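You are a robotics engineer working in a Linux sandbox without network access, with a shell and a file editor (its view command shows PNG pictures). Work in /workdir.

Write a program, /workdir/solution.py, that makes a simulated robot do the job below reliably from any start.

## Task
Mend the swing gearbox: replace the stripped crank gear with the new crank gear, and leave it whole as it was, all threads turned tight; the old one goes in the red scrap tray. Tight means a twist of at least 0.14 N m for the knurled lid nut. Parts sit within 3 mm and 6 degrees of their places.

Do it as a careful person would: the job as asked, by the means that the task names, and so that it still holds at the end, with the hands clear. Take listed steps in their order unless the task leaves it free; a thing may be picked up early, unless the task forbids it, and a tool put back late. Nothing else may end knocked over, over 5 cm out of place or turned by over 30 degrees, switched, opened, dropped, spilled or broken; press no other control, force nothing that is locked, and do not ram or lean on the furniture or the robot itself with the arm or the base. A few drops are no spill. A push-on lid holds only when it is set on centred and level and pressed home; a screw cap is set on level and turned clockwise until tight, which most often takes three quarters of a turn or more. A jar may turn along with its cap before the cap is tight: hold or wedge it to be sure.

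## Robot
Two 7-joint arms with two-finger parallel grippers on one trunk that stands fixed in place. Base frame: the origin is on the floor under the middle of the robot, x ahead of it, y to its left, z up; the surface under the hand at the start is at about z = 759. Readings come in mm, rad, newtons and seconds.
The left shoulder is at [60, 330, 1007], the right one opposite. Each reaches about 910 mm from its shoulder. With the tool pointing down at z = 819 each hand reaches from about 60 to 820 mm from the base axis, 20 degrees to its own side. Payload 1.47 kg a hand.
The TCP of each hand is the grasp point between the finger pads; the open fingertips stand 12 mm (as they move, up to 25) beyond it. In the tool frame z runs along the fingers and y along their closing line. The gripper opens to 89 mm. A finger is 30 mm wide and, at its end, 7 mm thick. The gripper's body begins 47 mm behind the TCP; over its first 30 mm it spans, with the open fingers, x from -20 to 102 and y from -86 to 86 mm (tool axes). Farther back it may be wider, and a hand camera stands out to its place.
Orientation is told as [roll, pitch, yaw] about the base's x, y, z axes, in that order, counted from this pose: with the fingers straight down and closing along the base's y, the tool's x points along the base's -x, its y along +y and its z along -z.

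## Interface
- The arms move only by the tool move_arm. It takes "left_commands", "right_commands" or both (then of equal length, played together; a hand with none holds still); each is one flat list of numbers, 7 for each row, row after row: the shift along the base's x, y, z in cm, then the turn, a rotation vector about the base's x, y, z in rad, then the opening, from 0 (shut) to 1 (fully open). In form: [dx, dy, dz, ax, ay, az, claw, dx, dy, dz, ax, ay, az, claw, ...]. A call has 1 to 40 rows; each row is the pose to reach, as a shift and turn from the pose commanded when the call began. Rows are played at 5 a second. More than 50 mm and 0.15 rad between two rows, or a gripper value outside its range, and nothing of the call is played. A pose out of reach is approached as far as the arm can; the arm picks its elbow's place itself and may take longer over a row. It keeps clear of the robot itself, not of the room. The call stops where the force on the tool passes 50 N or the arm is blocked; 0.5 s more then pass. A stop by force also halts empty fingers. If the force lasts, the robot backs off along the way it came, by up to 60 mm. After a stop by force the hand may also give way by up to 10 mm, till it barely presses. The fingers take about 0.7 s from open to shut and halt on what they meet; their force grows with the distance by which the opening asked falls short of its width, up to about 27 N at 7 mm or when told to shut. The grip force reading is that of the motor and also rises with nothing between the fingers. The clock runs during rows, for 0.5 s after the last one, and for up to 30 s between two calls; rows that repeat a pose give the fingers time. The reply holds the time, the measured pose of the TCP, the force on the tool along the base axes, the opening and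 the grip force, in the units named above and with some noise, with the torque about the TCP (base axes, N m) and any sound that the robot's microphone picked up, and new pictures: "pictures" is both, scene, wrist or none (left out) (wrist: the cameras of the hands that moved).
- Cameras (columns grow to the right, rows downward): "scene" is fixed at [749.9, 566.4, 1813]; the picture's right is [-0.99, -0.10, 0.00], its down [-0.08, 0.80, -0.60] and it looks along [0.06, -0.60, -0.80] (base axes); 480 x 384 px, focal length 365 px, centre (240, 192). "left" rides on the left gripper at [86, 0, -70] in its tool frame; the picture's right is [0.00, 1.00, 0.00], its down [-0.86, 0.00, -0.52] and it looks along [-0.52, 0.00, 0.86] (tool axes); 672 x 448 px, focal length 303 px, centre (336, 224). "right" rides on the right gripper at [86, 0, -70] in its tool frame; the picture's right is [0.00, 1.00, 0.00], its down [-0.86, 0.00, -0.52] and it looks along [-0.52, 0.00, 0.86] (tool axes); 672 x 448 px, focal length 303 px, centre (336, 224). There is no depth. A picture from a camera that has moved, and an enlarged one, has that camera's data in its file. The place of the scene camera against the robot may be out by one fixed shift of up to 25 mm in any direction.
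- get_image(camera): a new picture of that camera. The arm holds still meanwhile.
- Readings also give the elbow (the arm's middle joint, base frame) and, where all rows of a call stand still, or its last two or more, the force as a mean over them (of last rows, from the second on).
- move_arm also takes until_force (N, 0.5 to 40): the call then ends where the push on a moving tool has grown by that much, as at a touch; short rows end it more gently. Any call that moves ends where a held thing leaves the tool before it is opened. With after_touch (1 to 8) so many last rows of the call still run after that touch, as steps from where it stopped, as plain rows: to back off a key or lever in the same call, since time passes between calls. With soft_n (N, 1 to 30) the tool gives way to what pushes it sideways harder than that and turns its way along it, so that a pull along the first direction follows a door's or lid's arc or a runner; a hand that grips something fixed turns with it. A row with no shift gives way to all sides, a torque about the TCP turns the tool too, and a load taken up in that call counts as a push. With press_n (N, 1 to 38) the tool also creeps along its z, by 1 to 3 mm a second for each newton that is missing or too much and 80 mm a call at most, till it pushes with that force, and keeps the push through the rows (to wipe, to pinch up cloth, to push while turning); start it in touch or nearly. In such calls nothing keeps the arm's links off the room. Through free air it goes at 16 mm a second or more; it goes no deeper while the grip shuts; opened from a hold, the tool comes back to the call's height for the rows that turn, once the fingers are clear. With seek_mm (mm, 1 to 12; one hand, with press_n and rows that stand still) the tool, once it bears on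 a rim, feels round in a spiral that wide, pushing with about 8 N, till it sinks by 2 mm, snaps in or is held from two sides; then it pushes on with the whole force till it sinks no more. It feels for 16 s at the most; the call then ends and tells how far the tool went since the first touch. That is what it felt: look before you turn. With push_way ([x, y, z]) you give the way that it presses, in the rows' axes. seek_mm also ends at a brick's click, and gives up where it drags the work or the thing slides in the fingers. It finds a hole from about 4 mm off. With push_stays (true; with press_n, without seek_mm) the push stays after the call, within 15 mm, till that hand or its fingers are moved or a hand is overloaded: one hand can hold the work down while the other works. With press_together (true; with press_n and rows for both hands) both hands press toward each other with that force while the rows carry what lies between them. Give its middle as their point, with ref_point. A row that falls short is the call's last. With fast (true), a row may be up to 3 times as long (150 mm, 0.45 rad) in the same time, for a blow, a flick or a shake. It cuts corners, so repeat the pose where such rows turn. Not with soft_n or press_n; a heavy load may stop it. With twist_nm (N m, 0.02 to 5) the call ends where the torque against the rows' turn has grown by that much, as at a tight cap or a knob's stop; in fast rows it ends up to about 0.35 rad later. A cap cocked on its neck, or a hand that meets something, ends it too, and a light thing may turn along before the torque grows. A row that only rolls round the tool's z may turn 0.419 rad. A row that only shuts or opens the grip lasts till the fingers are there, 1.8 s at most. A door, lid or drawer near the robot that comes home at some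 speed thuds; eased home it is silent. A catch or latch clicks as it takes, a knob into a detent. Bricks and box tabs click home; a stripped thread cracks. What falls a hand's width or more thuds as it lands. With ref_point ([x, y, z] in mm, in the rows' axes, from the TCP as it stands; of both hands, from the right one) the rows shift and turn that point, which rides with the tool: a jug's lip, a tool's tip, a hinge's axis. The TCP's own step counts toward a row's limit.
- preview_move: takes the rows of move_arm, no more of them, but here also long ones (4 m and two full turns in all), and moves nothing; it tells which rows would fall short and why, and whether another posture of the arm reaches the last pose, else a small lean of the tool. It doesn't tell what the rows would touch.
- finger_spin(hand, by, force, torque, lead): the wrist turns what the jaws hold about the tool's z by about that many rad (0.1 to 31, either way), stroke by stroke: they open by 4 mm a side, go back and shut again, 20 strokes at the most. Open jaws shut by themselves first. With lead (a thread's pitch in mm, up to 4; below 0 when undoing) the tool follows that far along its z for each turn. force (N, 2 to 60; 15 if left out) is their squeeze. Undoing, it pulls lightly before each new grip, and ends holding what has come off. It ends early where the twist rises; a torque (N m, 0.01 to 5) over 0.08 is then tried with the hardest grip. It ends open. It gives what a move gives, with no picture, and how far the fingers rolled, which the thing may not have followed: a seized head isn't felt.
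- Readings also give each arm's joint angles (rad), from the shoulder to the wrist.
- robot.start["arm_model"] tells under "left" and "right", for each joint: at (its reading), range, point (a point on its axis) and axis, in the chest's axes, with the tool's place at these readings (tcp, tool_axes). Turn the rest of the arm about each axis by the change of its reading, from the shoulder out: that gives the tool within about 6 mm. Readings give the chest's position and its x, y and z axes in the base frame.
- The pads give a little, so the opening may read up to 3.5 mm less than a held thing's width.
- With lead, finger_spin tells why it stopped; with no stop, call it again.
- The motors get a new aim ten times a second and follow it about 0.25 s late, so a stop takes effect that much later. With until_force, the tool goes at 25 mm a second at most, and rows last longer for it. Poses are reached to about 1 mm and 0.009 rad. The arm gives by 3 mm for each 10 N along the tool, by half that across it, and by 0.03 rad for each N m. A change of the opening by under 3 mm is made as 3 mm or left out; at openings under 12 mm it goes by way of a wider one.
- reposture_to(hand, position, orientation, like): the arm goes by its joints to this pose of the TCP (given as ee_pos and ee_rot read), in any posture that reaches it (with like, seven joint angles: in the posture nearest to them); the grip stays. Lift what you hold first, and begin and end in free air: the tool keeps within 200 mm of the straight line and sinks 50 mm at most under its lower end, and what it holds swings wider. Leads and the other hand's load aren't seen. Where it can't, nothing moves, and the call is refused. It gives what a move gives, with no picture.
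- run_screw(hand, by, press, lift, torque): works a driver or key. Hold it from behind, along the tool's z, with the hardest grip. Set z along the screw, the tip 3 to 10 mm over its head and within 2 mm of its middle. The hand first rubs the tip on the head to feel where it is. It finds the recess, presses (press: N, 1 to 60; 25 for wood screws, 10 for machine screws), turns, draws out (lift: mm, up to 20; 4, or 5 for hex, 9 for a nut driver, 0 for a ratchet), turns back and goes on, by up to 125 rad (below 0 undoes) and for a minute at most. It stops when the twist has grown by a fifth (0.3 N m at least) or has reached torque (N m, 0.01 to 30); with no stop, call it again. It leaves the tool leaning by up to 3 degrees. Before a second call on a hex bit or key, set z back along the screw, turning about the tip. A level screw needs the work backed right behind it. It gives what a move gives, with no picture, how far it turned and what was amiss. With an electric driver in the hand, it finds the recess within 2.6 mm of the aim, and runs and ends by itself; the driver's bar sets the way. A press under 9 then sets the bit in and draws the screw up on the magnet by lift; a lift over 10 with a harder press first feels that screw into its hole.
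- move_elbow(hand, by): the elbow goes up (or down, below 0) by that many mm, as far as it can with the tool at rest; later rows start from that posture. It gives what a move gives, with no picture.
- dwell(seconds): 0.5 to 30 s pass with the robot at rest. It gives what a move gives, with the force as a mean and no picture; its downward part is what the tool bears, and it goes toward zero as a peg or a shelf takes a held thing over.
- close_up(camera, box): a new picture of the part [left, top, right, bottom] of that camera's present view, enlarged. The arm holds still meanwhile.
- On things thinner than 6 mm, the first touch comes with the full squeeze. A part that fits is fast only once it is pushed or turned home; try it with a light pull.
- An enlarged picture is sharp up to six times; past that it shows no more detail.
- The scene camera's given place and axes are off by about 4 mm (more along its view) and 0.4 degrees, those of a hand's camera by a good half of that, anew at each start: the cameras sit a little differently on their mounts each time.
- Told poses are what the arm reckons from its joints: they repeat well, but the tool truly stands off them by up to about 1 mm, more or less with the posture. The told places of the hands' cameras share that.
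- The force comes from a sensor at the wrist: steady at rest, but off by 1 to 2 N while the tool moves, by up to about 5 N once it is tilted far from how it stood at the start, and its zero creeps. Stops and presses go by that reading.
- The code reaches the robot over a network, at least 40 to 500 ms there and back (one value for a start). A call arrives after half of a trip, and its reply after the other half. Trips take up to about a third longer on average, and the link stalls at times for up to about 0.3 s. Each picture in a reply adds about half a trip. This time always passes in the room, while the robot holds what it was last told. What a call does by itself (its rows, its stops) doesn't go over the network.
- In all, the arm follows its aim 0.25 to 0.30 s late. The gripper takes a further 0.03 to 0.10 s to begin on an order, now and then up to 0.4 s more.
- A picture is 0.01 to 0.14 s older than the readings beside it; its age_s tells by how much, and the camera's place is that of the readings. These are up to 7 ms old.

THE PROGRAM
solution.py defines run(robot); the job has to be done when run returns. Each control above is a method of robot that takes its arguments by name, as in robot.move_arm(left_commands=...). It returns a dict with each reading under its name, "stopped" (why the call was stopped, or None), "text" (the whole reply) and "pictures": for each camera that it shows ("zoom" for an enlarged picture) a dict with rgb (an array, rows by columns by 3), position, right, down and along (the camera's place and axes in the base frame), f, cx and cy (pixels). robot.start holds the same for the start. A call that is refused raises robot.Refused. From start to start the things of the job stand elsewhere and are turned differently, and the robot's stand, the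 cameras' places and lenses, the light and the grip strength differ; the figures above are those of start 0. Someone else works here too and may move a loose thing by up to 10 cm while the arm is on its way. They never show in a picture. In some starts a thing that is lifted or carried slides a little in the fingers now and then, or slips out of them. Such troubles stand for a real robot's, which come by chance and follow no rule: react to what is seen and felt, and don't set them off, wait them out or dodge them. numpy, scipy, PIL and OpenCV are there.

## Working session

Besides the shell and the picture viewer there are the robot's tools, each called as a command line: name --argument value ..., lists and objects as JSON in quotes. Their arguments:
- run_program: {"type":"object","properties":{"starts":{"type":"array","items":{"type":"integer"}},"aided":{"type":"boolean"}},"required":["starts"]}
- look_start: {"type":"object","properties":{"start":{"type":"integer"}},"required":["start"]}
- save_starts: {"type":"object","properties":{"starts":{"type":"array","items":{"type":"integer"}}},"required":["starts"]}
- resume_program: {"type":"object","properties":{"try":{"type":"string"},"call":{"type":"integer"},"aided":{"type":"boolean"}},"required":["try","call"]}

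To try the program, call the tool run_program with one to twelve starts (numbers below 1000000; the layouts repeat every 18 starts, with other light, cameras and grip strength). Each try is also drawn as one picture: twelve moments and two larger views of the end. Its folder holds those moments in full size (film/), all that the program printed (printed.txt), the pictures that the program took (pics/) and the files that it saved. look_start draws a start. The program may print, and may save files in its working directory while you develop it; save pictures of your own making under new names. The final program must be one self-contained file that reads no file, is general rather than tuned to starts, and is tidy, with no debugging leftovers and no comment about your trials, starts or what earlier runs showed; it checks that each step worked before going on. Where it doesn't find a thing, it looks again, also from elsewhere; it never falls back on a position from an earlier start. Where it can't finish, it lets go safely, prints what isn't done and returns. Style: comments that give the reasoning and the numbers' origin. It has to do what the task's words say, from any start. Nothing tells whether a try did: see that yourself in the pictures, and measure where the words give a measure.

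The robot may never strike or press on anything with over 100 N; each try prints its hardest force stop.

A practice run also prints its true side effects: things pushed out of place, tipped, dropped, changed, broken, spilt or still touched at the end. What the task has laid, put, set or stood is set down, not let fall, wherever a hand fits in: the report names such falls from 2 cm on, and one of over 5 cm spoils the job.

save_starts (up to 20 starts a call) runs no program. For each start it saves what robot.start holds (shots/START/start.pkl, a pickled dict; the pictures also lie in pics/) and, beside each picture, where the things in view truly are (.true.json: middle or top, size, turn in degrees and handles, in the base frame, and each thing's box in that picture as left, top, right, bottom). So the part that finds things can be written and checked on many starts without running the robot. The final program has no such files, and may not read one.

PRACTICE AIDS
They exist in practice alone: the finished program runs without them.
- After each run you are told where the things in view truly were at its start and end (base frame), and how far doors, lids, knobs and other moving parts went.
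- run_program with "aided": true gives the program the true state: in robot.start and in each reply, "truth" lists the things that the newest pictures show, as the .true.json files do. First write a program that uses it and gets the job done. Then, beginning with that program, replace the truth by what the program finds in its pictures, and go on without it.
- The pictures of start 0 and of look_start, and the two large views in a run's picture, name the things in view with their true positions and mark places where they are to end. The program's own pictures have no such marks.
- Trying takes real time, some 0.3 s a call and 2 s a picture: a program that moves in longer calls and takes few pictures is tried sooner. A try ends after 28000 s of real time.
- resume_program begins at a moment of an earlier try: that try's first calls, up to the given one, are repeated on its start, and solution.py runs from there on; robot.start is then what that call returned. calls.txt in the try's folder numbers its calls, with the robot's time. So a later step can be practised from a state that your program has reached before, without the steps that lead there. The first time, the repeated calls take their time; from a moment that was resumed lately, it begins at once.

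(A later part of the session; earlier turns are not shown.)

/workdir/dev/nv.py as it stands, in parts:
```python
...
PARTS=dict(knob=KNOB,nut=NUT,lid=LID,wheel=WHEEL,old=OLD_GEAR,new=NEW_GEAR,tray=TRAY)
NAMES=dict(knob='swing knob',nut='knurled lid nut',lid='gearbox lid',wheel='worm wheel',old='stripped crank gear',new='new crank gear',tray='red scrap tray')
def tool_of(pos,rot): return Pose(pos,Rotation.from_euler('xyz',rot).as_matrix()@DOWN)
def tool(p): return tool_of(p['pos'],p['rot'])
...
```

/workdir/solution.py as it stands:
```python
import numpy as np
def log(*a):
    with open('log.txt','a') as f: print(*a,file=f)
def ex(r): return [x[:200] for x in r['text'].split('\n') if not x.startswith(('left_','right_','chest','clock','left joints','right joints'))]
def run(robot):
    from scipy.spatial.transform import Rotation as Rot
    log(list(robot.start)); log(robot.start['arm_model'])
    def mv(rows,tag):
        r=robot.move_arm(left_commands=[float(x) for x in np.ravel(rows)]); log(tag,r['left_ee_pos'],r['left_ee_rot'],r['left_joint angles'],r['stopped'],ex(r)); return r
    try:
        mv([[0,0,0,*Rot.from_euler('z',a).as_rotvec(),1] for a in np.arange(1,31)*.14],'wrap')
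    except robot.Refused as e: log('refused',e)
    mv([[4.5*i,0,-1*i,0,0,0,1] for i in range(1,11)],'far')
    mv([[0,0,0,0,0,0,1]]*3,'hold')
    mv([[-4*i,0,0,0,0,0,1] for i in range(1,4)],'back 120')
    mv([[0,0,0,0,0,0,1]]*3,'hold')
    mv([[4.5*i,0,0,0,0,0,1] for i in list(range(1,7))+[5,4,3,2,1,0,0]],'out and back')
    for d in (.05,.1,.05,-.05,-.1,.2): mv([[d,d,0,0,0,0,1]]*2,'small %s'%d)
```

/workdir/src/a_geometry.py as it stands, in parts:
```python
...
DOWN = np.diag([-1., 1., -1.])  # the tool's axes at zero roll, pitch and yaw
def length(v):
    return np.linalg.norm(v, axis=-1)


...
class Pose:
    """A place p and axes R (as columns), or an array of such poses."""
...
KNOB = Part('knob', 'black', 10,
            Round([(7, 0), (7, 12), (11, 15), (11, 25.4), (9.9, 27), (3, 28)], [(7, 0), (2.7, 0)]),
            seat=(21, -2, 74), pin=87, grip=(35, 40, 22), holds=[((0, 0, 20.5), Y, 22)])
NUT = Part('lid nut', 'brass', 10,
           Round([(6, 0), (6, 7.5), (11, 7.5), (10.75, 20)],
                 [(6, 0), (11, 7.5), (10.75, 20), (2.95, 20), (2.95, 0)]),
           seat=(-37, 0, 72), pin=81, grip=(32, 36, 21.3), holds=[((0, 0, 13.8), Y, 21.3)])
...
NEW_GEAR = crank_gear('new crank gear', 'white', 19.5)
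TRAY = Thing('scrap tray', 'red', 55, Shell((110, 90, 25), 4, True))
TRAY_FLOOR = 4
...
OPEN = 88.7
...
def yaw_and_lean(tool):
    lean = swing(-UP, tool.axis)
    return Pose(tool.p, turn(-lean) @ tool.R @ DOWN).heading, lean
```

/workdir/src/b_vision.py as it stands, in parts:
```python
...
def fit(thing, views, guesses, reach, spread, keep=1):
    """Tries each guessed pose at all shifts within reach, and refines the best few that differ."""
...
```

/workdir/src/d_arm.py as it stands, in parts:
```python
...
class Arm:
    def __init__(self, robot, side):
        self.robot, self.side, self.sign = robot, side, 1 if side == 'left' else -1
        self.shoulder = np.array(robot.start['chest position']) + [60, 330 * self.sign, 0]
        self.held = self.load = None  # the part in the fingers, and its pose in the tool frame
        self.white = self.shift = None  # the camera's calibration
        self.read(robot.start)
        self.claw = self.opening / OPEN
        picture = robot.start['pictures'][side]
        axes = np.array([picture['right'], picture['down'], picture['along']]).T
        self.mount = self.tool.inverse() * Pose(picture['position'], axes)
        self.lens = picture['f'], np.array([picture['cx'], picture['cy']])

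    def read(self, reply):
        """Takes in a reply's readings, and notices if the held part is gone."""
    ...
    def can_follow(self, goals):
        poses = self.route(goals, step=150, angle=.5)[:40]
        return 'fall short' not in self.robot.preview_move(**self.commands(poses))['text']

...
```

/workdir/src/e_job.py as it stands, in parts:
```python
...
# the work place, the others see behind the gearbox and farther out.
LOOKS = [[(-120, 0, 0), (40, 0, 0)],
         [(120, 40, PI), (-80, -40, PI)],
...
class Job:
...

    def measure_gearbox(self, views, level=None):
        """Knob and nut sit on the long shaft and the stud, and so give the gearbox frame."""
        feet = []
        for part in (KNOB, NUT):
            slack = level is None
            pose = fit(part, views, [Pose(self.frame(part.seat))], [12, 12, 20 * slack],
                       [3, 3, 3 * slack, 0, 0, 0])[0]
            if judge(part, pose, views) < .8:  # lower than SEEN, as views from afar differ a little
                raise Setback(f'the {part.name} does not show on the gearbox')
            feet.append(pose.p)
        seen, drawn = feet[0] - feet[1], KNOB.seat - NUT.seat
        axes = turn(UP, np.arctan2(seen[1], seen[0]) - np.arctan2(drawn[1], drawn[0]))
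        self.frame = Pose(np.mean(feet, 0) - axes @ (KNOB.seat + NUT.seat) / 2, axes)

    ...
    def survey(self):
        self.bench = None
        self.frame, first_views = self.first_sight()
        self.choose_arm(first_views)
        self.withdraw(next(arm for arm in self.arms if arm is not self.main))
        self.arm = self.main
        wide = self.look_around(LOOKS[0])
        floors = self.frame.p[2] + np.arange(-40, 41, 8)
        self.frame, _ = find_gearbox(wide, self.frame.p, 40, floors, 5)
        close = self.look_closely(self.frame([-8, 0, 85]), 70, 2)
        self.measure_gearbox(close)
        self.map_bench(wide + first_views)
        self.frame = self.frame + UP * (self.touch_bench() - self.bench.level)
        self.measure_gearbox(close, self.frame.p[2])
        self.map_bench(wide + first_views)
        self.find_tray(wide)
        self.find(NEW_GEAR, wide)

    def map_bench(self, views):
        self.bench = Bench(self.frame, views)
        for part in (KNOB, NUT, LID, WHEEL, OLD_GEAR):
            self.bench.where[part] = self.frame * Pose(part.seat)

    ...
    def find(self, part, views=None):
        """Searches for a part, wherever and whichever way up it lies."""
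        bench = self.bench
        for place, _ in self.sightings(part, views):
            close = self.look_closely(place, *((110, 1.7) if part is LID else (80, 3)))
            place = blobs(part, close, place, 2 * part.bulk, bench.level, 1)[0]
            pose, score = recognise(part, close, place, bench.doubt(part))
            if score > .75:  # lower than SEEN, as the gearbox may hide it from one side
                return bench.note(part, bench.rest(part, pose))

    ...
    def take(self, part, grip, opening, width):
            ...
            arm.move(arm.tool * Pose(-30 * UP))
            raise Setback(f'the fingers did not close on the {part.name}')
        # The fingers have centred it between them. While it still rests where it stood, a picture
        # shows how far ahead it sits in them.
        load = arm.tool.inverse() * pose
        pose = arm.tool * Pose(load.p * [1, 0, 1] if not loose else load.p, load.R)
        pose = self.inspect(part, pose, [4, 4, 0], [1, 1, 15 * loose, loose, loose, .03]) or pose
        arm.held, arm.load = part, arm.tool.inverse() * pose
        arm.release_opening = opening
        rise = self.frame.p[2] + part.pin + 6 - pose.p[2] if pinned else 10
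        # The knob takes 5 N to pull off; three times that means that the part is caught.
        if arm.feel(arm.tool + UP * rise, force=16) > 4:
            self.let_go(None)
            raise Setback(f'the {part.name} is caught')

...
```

```bash
cd /workdir; sed -n 1,90p dev/aided2.py; cat dev/ds.py dev/mont.py; cat dev/drop.py | head -80
```

```text
import numpy as np, cv2, pickle, time
from scipy.spatial.transform import Rotation as Rot
np.set_printoptions(suppress=True,precision=2,linewidth=200)
PI=np.pi
def log(*a):
    with open('log.txt','a') as f: print(*a,file=f)
class Lost(Exception): pass
class Arm:
    def __init__(s,robot,side):
        s.robot,s.side=robot,side; s.sign=1 if side=='left' else -1
        s.shoulder=np.array([60,330*s.sign]); s.take(robot.start); s.sync(); s.claw=1.0; s.held=None; s.n=0
    def take(s,r):
        s.r=r; s.pos=np.array(r[s.side+'_ee_pos']); s.rot=Rot.from_euler('xyz',r[s.side+'_ee_rot']); s.width=r[s.side+'_width']; s.force=np.array(r[s.side+'_ft_force'])
    def az(s,p): d=np.array(p[:2])-s.shoulder; return np.arctan2(d[1],d[0])
    def sync(s):
        s.aim=s.pos.copy(); s.aimR=s.rot
        y=s.rot.as_euler('xyz')[2]; g=s.az(s.pos)+s.sign*(PI+s.r[s.side+'_joint angles'][6])
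        s.yaw=y+2*PI*np.round((g-y)/2/PI)
    def near_yaw(s,y,p): return y+2*PI*np.round((s.az(p)+s.sign*PI-y)/2/PI)
    def go(s,p=None,yaw=None,w=None,step=45,hold=0,**k):
        p=s.aim if p is None else np.array(p,float); yaw=s.yaw if yaw is None else yaw
        if abs(yaw-s.yaw)>2.8:
            s.go((p+s.aim)/2,(yaw+s.yaw)/2,w,step); 
            return s.go(p,yaw,w,step,hold,**k)
        if w is not None: s.claw=min(1,w/88.7)
        R=Rot.from_euler('z',yaw); d=p-s.aim; rv=(R*s.aimR.inv()).as_rotvec()
        n=int(max(1,np.ceil(np.linalg.norm(d)/step),np.ceil(np.linalg.norm(rv)/0.145)))
        rows=[]
        for i in list(range(1,n+1))+[n]*hold: rows+=list(d*i/n/10)+list(rv*i/n)+[s.claw]
        s.take(s.robot.move_arm(**{s.side+'_commands':[float(x) for x in rows]},**k))
        s.aim,s.aimR,s.yaw=p,R,yaw
        if s.r['stopped'] or 'out of reach' in s.r['text'] or 'press_n' in k or 'soft_n' in k: s.sync()
        s.show(str(k or ''))
        if s.held and s.width<5: s.held=None; raise Lost()
    def show(s,tag=''):
        l=s.r;h=s.side
        extra=[x.split(';')[0][:110] for x in l['text'].split('\n') if not x.startswith(('left_','right_','chest','clock','left joints','right joints'))]
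        log('t',l['clock'],h[0],s.pos,round(s.yaw,3),l[h+'_ee_rot'][:2],'F',s.force,'w',s.width,tag,extra or '')
    def fine(s,p):
        s.go(p,hold=1)
        e=np.array(p)-s.pos
        if np.abs(e).max()>0.6: s.go(s.aim+0.7*e,hold=1)
    def pic(s,tag,P=None,zoom=4):
        if P is None:
            r=s.robot.get_image(camera=s.side); p=r['pictures'][s.side]
        else:
            T=s.rot.as_matrix()@np.diag([-1.,1,-1]); c=s.pos+T@[86,0,-70]; d=T.T@(np.array(P)-c)
            z=d@[-.5165,0,.8563]; u=336+303.2*d[1]/z; v=224+303.2*(d@[-.8563,0,-.5165])/z
            a,b=336/zoom,224/zoom; u=np.clip(u,a,672-a); v=np.clip(v,b,448-b)
            r=s.robot.close_up(camera=s.side,box=[int(u-a),int(v-b),int(u-a)+int(2*a),int(v-b)+int(2*b)]); p=r['pictures']['zoom']
        TR.update({o['name']:o for o in r.get('truth') or []})
        q=dict(p); q['png']=cv2.imencode('.jpg',q.pop('rgb')[:,:,::-1],[1,97])[1]
        PICS.append(dict(tag=tag,side=s.side,pic=q,pos=s.pos,rot=s.r[s.side+'_ee_rot'],width=s.width,truth=r.get('truth'),clock=s.r['clock']))
        return p
    def spin(s,**k):
        s.take(s.robot.finger_spin(hand=s.side,**k)); s.sync(); s.show('spin'); s.claw=0 if s.width<23 else s.width/88.7
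TR={}; PICS=[]
NAMES=dict(knob='swing knob',nut='knurled lid nut',lid='gearbox lid',wheel='worm wheel',old='stripped crank gear',new='new crank gear')
GRIP=dict(knob=(35,40),nut=(32,36),lid=(26,72),wheel=(42.5,28),old=(38,28),new=(38,28))
H=dict(knob=28,nut=20,lid=16,wheel=26,old=26,new=26)
SEAT=dict(knob=(21,-2,74),nut=(-37,0,72),lid=(0,0,56),wheel=(21,-2,40),old=(-6,-2,40),new=(-6,-2,40))
TIP=dict(knob=87,nut=81,lid=75,wheel=87,new=61)
def foot(n):
    o=TR[NAMES[n]]; return np.array([*o['centre'][:2],o['centre'][2]-H[n]/2])
def run(robot):
    try: job(robot)
    finally: pickle.dump(PICS,open('pics.pkl','wb'))
def job(robot):
    rng=np.random.default_rng(int(robot.start['pictures']['scene']['rgb'].sum()))
    TR.update({o['name']:o for o in robot.start['truth']})
    arms=[Arm(robot,'left'),Arm(robot,'right')]
    G=foot('lid')-[0,0,56]; gam=np.radians(TR['gearbox lid']['yaw']); z0=G[2]
    W=lambda q: G+Rot.from_euler('z',gam).apply(q)
    tray=np.array(TR['swing scrap']['top'])
    pts=[W(SEAT['knob']),W(SEAT['nut']),foot('new'),tray]
    a=min(arms,key=lambda a:max(np.linalg.norm(p[:2]-a.shoulder) for p in pts)); b=[x for x in arms if x is not a][0]
    log('ARM',a.side,[[int(np.linalg.norm(p[:2]-x.shoulder)) for p in pts] for x in arms],a.yaw)
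    b.go([250,b.sign*420,1100],b.yaw,hold=1)
    psi=a.near_yaw(gam,G); Z=z0+140
    def clamp(p):
        p=np.array(p,float); d=p[:2]-a.shoulder; r=np.sqrt(649**2-(p[2]-760)**2)+60
        p[:2]=a.shoulder+d*min(1,r/np.linalg.norm(d)); return p
    def survey(tag):
        for u in (-120,40): a.go(clamp(W([u,0,290])),psi,w=88.7,hold=2); a.pic(tag)
    survey('survey')
    for k in (2,1,0):
        a.go(W([-10,0,150]),psi-a.sign*k*PI/2,hold=2); a.pic('calib',W([0,0,72]),2)
    gu,gv=np.meshgrid(np.arange(-60,151,5.),np.arange(-40,66,5.)); gu,gv=gu.ravel(),gv.ravel()
    plate=W(np.stack([gu,gv,0*gu],1))[:,:2]; tall=plate[(gu>-50)&(gv>-30)&((gv<30)|(gu>45))]
    tu,tv=np.meshgrid(np.arange(-55,56,5.),np.arange(-45,46,5.))
import pickle, cv2, numpy as np, glob
def load(d):
    P=pickle.load(open(d+'/pics.pkl','rb'))
    for p in P:
        p['pic']['rgb']=cv2.imdecode(p['pic'].pop('png'),1)[:,:,::-1].copy()
    return P
import sys, cv2, numpy as np
def mont(files, out, cols=3, scale=1.0, label=True):
    ims=[cv2.imread(f) if isinstance(f,str) else f for f in files]
    h=max(i.shape[0] for i in ims); w=max(i.shape[1] for i in ims)
    rows=(len(ims)+cols-1)//cols
    M=np.zeros((rows*h,cols*w,3),np.uint8)
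    for k,i in enumerate(ims):
        i=i.copy()
        if label and isinstance(files[k],str): cv2.putText(i,files[k][-34:],(4,16),0,0.5,(0,255,255),1)
        M[(k//cols)*h:(k//cols)*h+i.shape[0],(k%cols)*w:(k%cols)*w+i.shape[1]]=i
    if scale!=1: M=cv2.resize(M,None,fx=scale,fy=scale,interpolation=cv2.INTER_AREA if scale<1 else cv2.INTER_CUBIC)
    cv2.imwrite(out,M)
if __name__=='__main__':
    mont(sys.argv[4:],sys.argv[1],int(sys.argv[2]),float(sys.argv[3]))
import numpy as np, cv2, pickle, time
from scipy.spatial.transform import Rotation as Rot
np.set_printoptions(suppress=True,precision=2,linewidth=200)
PI=np.pi
def log(*a):
    with open('log.txt','a') as f: print(*a,file=f)
class Lost(Exception): pass
class Arm:
    def __init__(s,robot,side):
        s.robot,s.side=robot,side; s.sign=1 if side=='left' else -1
        s.shoulder=np.array([60,330*s.sign]); s.take(robot.start); s.sync(); s.claw=1.0; s.held=None; s.n=0
    def take(s,r):
        s.r=r; s.pos=np.array(r[s.side+'_ee_pos']); s.rot=Rot.from_euler('xyz',r[s.side+'_ee_rot']); s.width=r[s.side+'_width']; s.force=np.array(r[s.side+'_ft_force'])
    def az(s,p): d=np.array(p[:2])-s.shoulder; return np.arctan2(d[1],d[0])
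    def sync(s):
        s.aim=s.pos.copy(); s.aimR=s.rot
        y=s.rot.as_euler('xyz')[2]; g=s.az(s.pos)+s.sign*(PI+s.r[s.side+'_joint angles'][6])
        s.yaw=y+2*PI*np.round((g-y)/2/PI)
    def near_yaw(s,y,p): return y+2*PI*np.round((s.az(p)+s.sign*PI-y)/2/PI)
    def go(s,p=None,yaw=None,w=None,step=45,hold=0,**k):
        p=s.aim if p is None else np.array(p,float); yaw=s.yaw if yaw is None else yaw
        if abs(yaw-s.yaw)>2.8:
            s.go((p+s.aim)/2,(yaw+s.yaw)/2,w,step); 
            return s.go(p,yaw,w,step,hold,**k)
        if w is not None: s.claw=min(1,w/88.7)
        R=Rot.from_euler('z',yaw); d=p-s.aim; rv=(R*s.aimR.inv()).as_rotvec()
        n=int(max(1,np.ceil(np.linalg.norm(d)/step),np.ceil(np.linalg.norm(rv)/0.145)))
        rows=[]
        for i in list(range(1,n+1))+[n]*hold: rows+=list(d*i/n/10)+list(rv*i/n)+[s.claw]
        s.take(s.robot.move_arm(**{s.side+'_commands':[float(x) for x in rows]},**k))
        s.aim,s.aimR,s.yaw=p,R,yaw
        if s.r['stopped'] or 'out of reach' in s.r['text'] or 'press_n' in k or 'soft_n' in k: s.sync()
        s.show(str(k or ''))
        if s.held and s.width<5: s.held=None; raise Lost()
    def show(s,tag=''):
        l=s.r;h=s.side
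        extra=[x.split(';')[0][:110] for x in l['text'].split('\n') if not x.startswith(('left_','right_','chest','clock','left joints','right joints'))]
        log('t',l['clock'],h[0],s.pos,round(s.yaw,3),l[h+'_ee_rot'][:2],'F',s.force,'w',s.width,tag,extra or '')
    def fine(s,p):
        s.go(p,hold=1)
        e=np.array(p)-s.pos
        if np.abs(e).max()>0.6: s.go(s.aim+0.7*e,hold=1)
    def pic(s,tag,P=None,zoom=4):
        if P is None:
            r=s.robot.get_image(camera=s.side); p=r['pictures'][s.side]
        else:
            T=s.rot.as_matrix()@np.diag([-1.,1,-1]); c=s.pos+T@[86,0,-70]; d=T.T@(np.array(P)-c)
            z=d@[-.5165,0,.8563]; u=336+303.2*d[1]/z; v=224+303.2*(d@[-.8563,0,-.5165])/z
            a,b=336/zoom,224/zoom; u=np.clip(u,a,672-a); v=np.clip(v,b,448-b)
            r=s.robot.close_up(camera=s.side,box=[int(u-a),int(v-b),int(u-a)+int(2*a),int(v-b)+int(2*b)]); p=r['pictures']['zoom']
        TR.update({o['name']:o for o in r.get('truth') or []})
        q=dict(p); q['png']=cv2.imencode('.jpg',q.pop('rgb')[:,:,::-1],[1,97])[1]
        PICS.append(dict(tag=tag,side=s.side,pic=q,pos=s.pos,rot=s.r[s.side+'_ee_rot'],width=s.width,truth=r.get('truth'),clock=s.r['clock']))
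        return p
    def spin(s,**k):
        s.take(s.robot.finger_spin(hand=s.side,**k)); s.sync(); s.show('spin'); s.claw=0 if s.width<23 else s.width/88.7
TR={}; PICS=[]
NAMES=dict(knob='swing knob',nut='knurled lid nut',lid='gearbox lid',wheel='worm wheel',old='stripped crank gear',new='new crank gear')
GRIP=dict(knob=(35,40),nut=(32,36),lid=(26,72),wheel=(42.5,28),old=(38,28),new=(38,28))
H=dict(knob=28,nut=20,lid=16,wheel=26,old=26,new=26)
SEAT=dict(knob=(21,-2,74),nut=(-37,0,72),lid=(0,0,56),wheel=(21,-2,40),old=(-6,-2,40),new=(-6,-2,40))
TIP=dict(knob=87,nut=81,lid=75,wheel=87,new=61)
def foot(n):
    o=TR[NAMES[n]]; return np.array([*o['centre'][:2],o['centre'][2]-H[n]/2])
def run(robot):
    try: job(robot)
    finally: pickle.dump(PICS,open('pics.pkl','wb'))
def job(robot):
    rng=np.random.default_rng(int(robot.start['pictures']['scene']['rgb'].sum()))
    TR.update({o['name']:o for o in robot.start['truth']})
    arms=[Arm(robot,'left'),Arm(robot,'right')]
    G=foot('lid')-[0,0,56]; gam=np.radians(TR['gearbox lid']['yaw']); z0=G[2]
    W=lambda q: G+Rot.from_euler('z',gam).apply(q)
    tray=np.array(TR['swing scrap']['top'])
    pts=[W(SEAT['knob']),W(SEAT['nut']),foot('new'),tray]
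    a=min(arms,key=lambda a:max(np.linalg.norm(p[:2]-a.shoulder) for p in pts)); b=[x for x in arms if x is not a][0]
    log('ARM',a.side,[[int(np.linalg.norm(p[:2]-x.shoulder)) for p in pts] for x in arms],a.yaw)
    b.go([250,b.sign*420,1100],b.yaw,hold=1)
    psi=a.near_yaw(gam,G); Z=z0+140
    def clamp(p):
```

```bash
cd /workdir; python - <<'E'
import re
p='src/e_job.py'; s=open(p).read()
s=s.replace("LOOKS = [[(-120, 0, 0), (40, 0, 0)],","LOOKS = [[(-175, 0, 0), (-50, 0, 0), (75, 0, 0)],")
s=s.replace("self.map_bench(wide + first_views)","self.map_bench(wide)")
s=s.replace("""    def measure_gearbox(self, views, level=None):
        \"\"\"Knob and nut sit on the long shaft and the stud, and so give the gearbox frame.\"\"\"
        feet = []
        for part in (KNOB, NUT):
            slack = level is None
            pose = fit(part, views, [Pose(self.frame(part.seat))], [12, 12, 20 * slack],
                       [3, 3, 3 * slack, 0, 0, 0])[0]
""","""    def measure_gearbox(self, views, rise):
        \"\"\"Knob and nut sit on the long shaft and the stud, and so give the gearbox frame.
        rise is how far its height may still be off.\"\"\"
        feet = []
        for part in (KNOB, NUT):
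            pose = fit(part, views, [Pose(self.frame(part.seat))], [12, 12, rise],
                       [3, 3, rise / 7, 0, 0, 0])[0]
""")
s=s.replace("self.measure_gearbox(close)\n","self.measure_gearbox(close, rise=20)\n").replace("self.measure_gearbox(close, self.frame.p[2])","self.measure_gearbox(close, rise=0)")
s=s.replace("arm.release_opening = opening\n        rise","arm.release = opening\n        rise").replace("release_opening","release")
open(p,'w').write(s)
p='src/d_arm.py'; s=open(p).read()
s=s.replace("""        self.white = self.shift = None  # the camera's calibration
""","""        self.release = OPEN  # the opening that lets go of it
        self.white = self.shift = None  # the camera's calibration
""")
open(p,'w').write(s)
E
cat > dev/hook.py <<'E'


# ======================= DEV HOOK =======================
import pickle as _pickle, time as _time, traceback as _tb
np.set_printoptions(suppress=True,precision=2,linewidth=220)
_DEPTH=[0]; _PICS=[]; _TR={}; _CALLS=[0]; _CLOCK=[0]; _STAT=[]
_NAMES={'knob':'swing knob','lid nut':'knurled lid nut','lid':'gearbox lid','worm wheel':'worm wheel','stripped crank gear':'stripped crank gear','new crank gear':'new crank gear','scrap tray':'red scrap tray'}
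def _log(*a):
    with open('log.txt','a') as f: print(' '*_DEPTH[0]+' '.join(map(str,a)),file=f)
def _fmt(x):
    if isinstance(x,Thing): return x.name
    if isinstance(x,Arm): return x.side
    if isinstance(x,Pose):
        if x.p.ndim>1: return 'poses'
        if x.R[2,2]<-.3:
            y,l=yaw_and_lean(x); return f'<{x.p.round(1)} yaw {np.degrees(y):.0f} lean {np.degrees(length(l)):.0f}>'
        return f'<{x.p.round(1)} hd {np.degrees(x.heading):.0f} tilt {np.degrees(x.tilt):.1f}>'
    if isinstance(x,View): return 'v'
    if isinstance(x,(list,tuple)): return '['+','.join(_fmt(y) for y in x[:6])+']'
    if isinstance(x,(float,np.floating)): return f'{x:.2f}'
    if callable(x): return 'f'
    return str(x)[:60]
class _Proxy:
    def __init__(s,r): s._r=r; s.start=r.start; s.Refused=r.Refused; _TR.update({o['name']:o for o in r.start.get('truth') or []})
    def __getattr__(s,n):
        f=getattr(s._r,n)
        def g(**k):
            r=f(**k); _CALLS[0]+=1; _CLOCK[0]=r.get('clock',_CLOCK[0])
            _TR.update({o['name']:o for o in r.get('truth') or []})
            side=k.get('hand') or ('left' if 'left_commands' in k else 'right' if 'right_commands' in k else None)
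            for c,p in (r.get('pictures') or {}).items():
                q=dict(p); q['png']=cv2.imencode('.jpg',q.pop('rgb')[:,:,::-1],[1,95])[1]
                a=[a for a in _JOB[0].arms if a.side==k.get('camera')]
                _PICS.append(dict(tag=str(_CALLS[0]),pic=q,tool=a and (a[0].tool.p,a[0].tool.R),width=a and a[0].opening,truth=r.get('truth'),side=k.get('camera')))
                _log(f'#{_CALLS[0]} pic {len(_PICS)-1}')
            if side and n!='preview_move':
                extra=[x[:170] for x in r['text'].split('\n') if x and not x.startswith(('left_','right_','chest','clock','left joints','right joints'))]
                o={a:b for a,b in k.items() if 'commands' not in a and a!='hand'}
                rows=len(k.get(side+'_commands',[]))//7
                _log(f'#{_CALLS[0]} t{r["clock"]} {side[0]} {rows}r',_fmt(Pose(r[side+'_ee_pos'],Rotation.from_euler('xyz',r[side+'_ee_rot']).as_matrix()@DOWN)),'F',np.array(r[side+'_ft_force']),'w',r[side+'_width'],'j',np.array(r[side+'_joint angles'][4:]),o or '',extra or '')
            elif n=='preview_move': _log(f'#{_CALLS[0]} preview',r['text'][:150].replace('\n',' '))
            return r
        return g
_JOB=[None]
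def _wrap(cls,n):
    f=getattr(cls,n)
    def g(s,*a,**k):
        _log('>',n,*map(_fmt,a),k or ''); _DEPTH[0]+=1; t=_time.process_time()
        try: r=f(s,*a,**k)
        except Exception as e:
            _DEPTH[0]-=1; _log('!',n,repr(e)); raise
        _DEPTH[0]-=1
        t=_time.process_time()-t
        if r is not None or t>3: _log('<',n,_fmt(r),f'{t:.1f}s',_err(a[0],r) if n=='inspect' and r is not None else '')
        return r
    setattr(cls,n,g)
def _err(part,pose):
    o=_TR.get(_NAMES[part.name])
    return '' if o is None else f'ERR {pose(part.shape.middle)-np.array(o["centre"])}'
for _n in 'survey first_sight measure_gearbox touch_bench find_tray fit_tray find inspect plain_way resting_place take let_go set_down set_aside shift insert tighten push_knob take_off scrap put_on withdraw'.split():
    if hasattr(Job,_n): _wrap(Job,_n)
_judge=judge
def judge(thing,pose,views):
    s=_judge(thing,pose,views)
    import sys
    who=sys._getframe(1).f_code.co_name
    if who!='merit': _log('judge',who,thing.name,f'{s:.2f}',_fmt(pose),_err(thing,pose))
    return s
_recognise=recognise
def recognise(thing,views,middle,doubt):
    p,s=_recognise(thing,views,middle,doubt); _log('recognise',thing.name,middle,f'{s:.2f}',_fmt(p),_err(thing,p)); return p,s
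_init=Job.__init__
def _i(s,robot): _JOB[0]=s; _init(s,robot)
Job.__init__=_i
_run=run
def run(robot):
    try: _run(_Proxy(robot))
    except Exception:
        _log(_tb.format_exc()); print(_tb.format_exc()[-600:])
    finally:
        j=_JOB[0]
        _pickle.dump(_PICS,open('pics.pkl','wb'))
        _pickle.dump(dict(cal={a.side:(a.white,a.shift) for a in j.arms},frame=j.frame and (j.frame.p,j.frame.R)),open('state.pkl','wb'))
        print('calls',_CALLS[0],'clock',_CLOCK[0],'cpu',round(_time.process_time()))
E
cat > b.sh <<'E'
#!/bin/bash
cd /workdir
cat src/[a-e]_*.py "$@" > solution.py && python -c "import ast;ast.parse(open('/workdir/solution.py').read())" && python -m pyflakes solution.py 2>/dev/null; wc -l solution.py
E
chmod +x b.sh; ./b.sh dev/hook.py; head -c 300 src/b_vision.py; tail -c 200 src/a_geometry.py | cat -A | tail -4
```

```text
1633 solution.py
# ---------------------------------------------------------------------------------------------
# Seeing
# ---------------------------------------------------------------------------------------------

def bench_colour(rgb):
    """The log colour of the bench top: the commonest hue among a wide pict    lean = swing(-UP, tool.axis)$
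    return Pose(tool.p, turn(-lean) @ tool.R @ DOWN).heading, lean$
$
$
```

run_program --starts '[0]' --aided true

```text
start 0: the program ran to its end; ended at 490 s after 212 calls; force stops 0; side effects: none; picture: runs/029_start0/film.png
truly, at the start (base frame, mm): new crank gear middle [647.0, 138.0, 772.0], turned 40.0 degrees; gearbox lid middle [610.0, -42.0, 823.0], turned -90.0 degrees; knurled lid nut middle [610.0, -5.0, 841.0], turned -90.0 degrees; swing knob middle [608.0, -63.0, 847.0], turned -90.0 degrees; swing scrap top [505.0, 47.0, 763.0], turned -92.0 degrees; red scrap tray middle [505.0, 47.0, 771.0], turned -92.0 degrees
truly, at the end (base frame, mm): new crank gear middle [627.0, 132.0, 772.0], turned -58.0 degrees; worm wheel middle [520.0, -157.0, 772.0], turned -90.0 degrees; gearbox lid middle [721.0, 121.0, 767.0], turned -105.0 degrees; knurled lid nut middle [604.0, 70.0, 769.0], turned -56.0 degrees; swing knob middle [521.0, -96.0, 773.0], turned -105.0 degrees; stripped crank gear middle [504.0, 47.0, 776.0], turned -90.0 degrees; swing scrap top [505.0, 47.0, 763.0], turned -92.0 degrees
truly, parts that move: press ram slides from 0 (shut) to 44 (open) mm: -0 at the start, -0 to -0 on the way, -0 at the end
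lift the lid off: it slipped out of the fingers; trying again
fit the new crank gear: the new crank gear does not sit straight in the fingers; trying again
fit the new crank gear: the new crank gear does not sit straight in the fingers; trying again
fit the new crank gear: the new crank gear does not sit straight in the fingers; trying again
fit the new crank gear: the new crank gear does not sit straight in the fingers; trying again
fit the new crank gear: the new crank gear does not sit straight in the fingers; trying again
fit the new crank gear: the new crank gear does not sit straight in the fingers; trying again
fit the new crank gear: the new crank gear does not sit straight in the fingers; trying again
Giving up: it went wrong too often. Not done: fit the new crank gear; fit the worm wheel; fit the lid; screw the lid nut tight; push the knob home.
calls 212 clock 489.7 cpu 50
```

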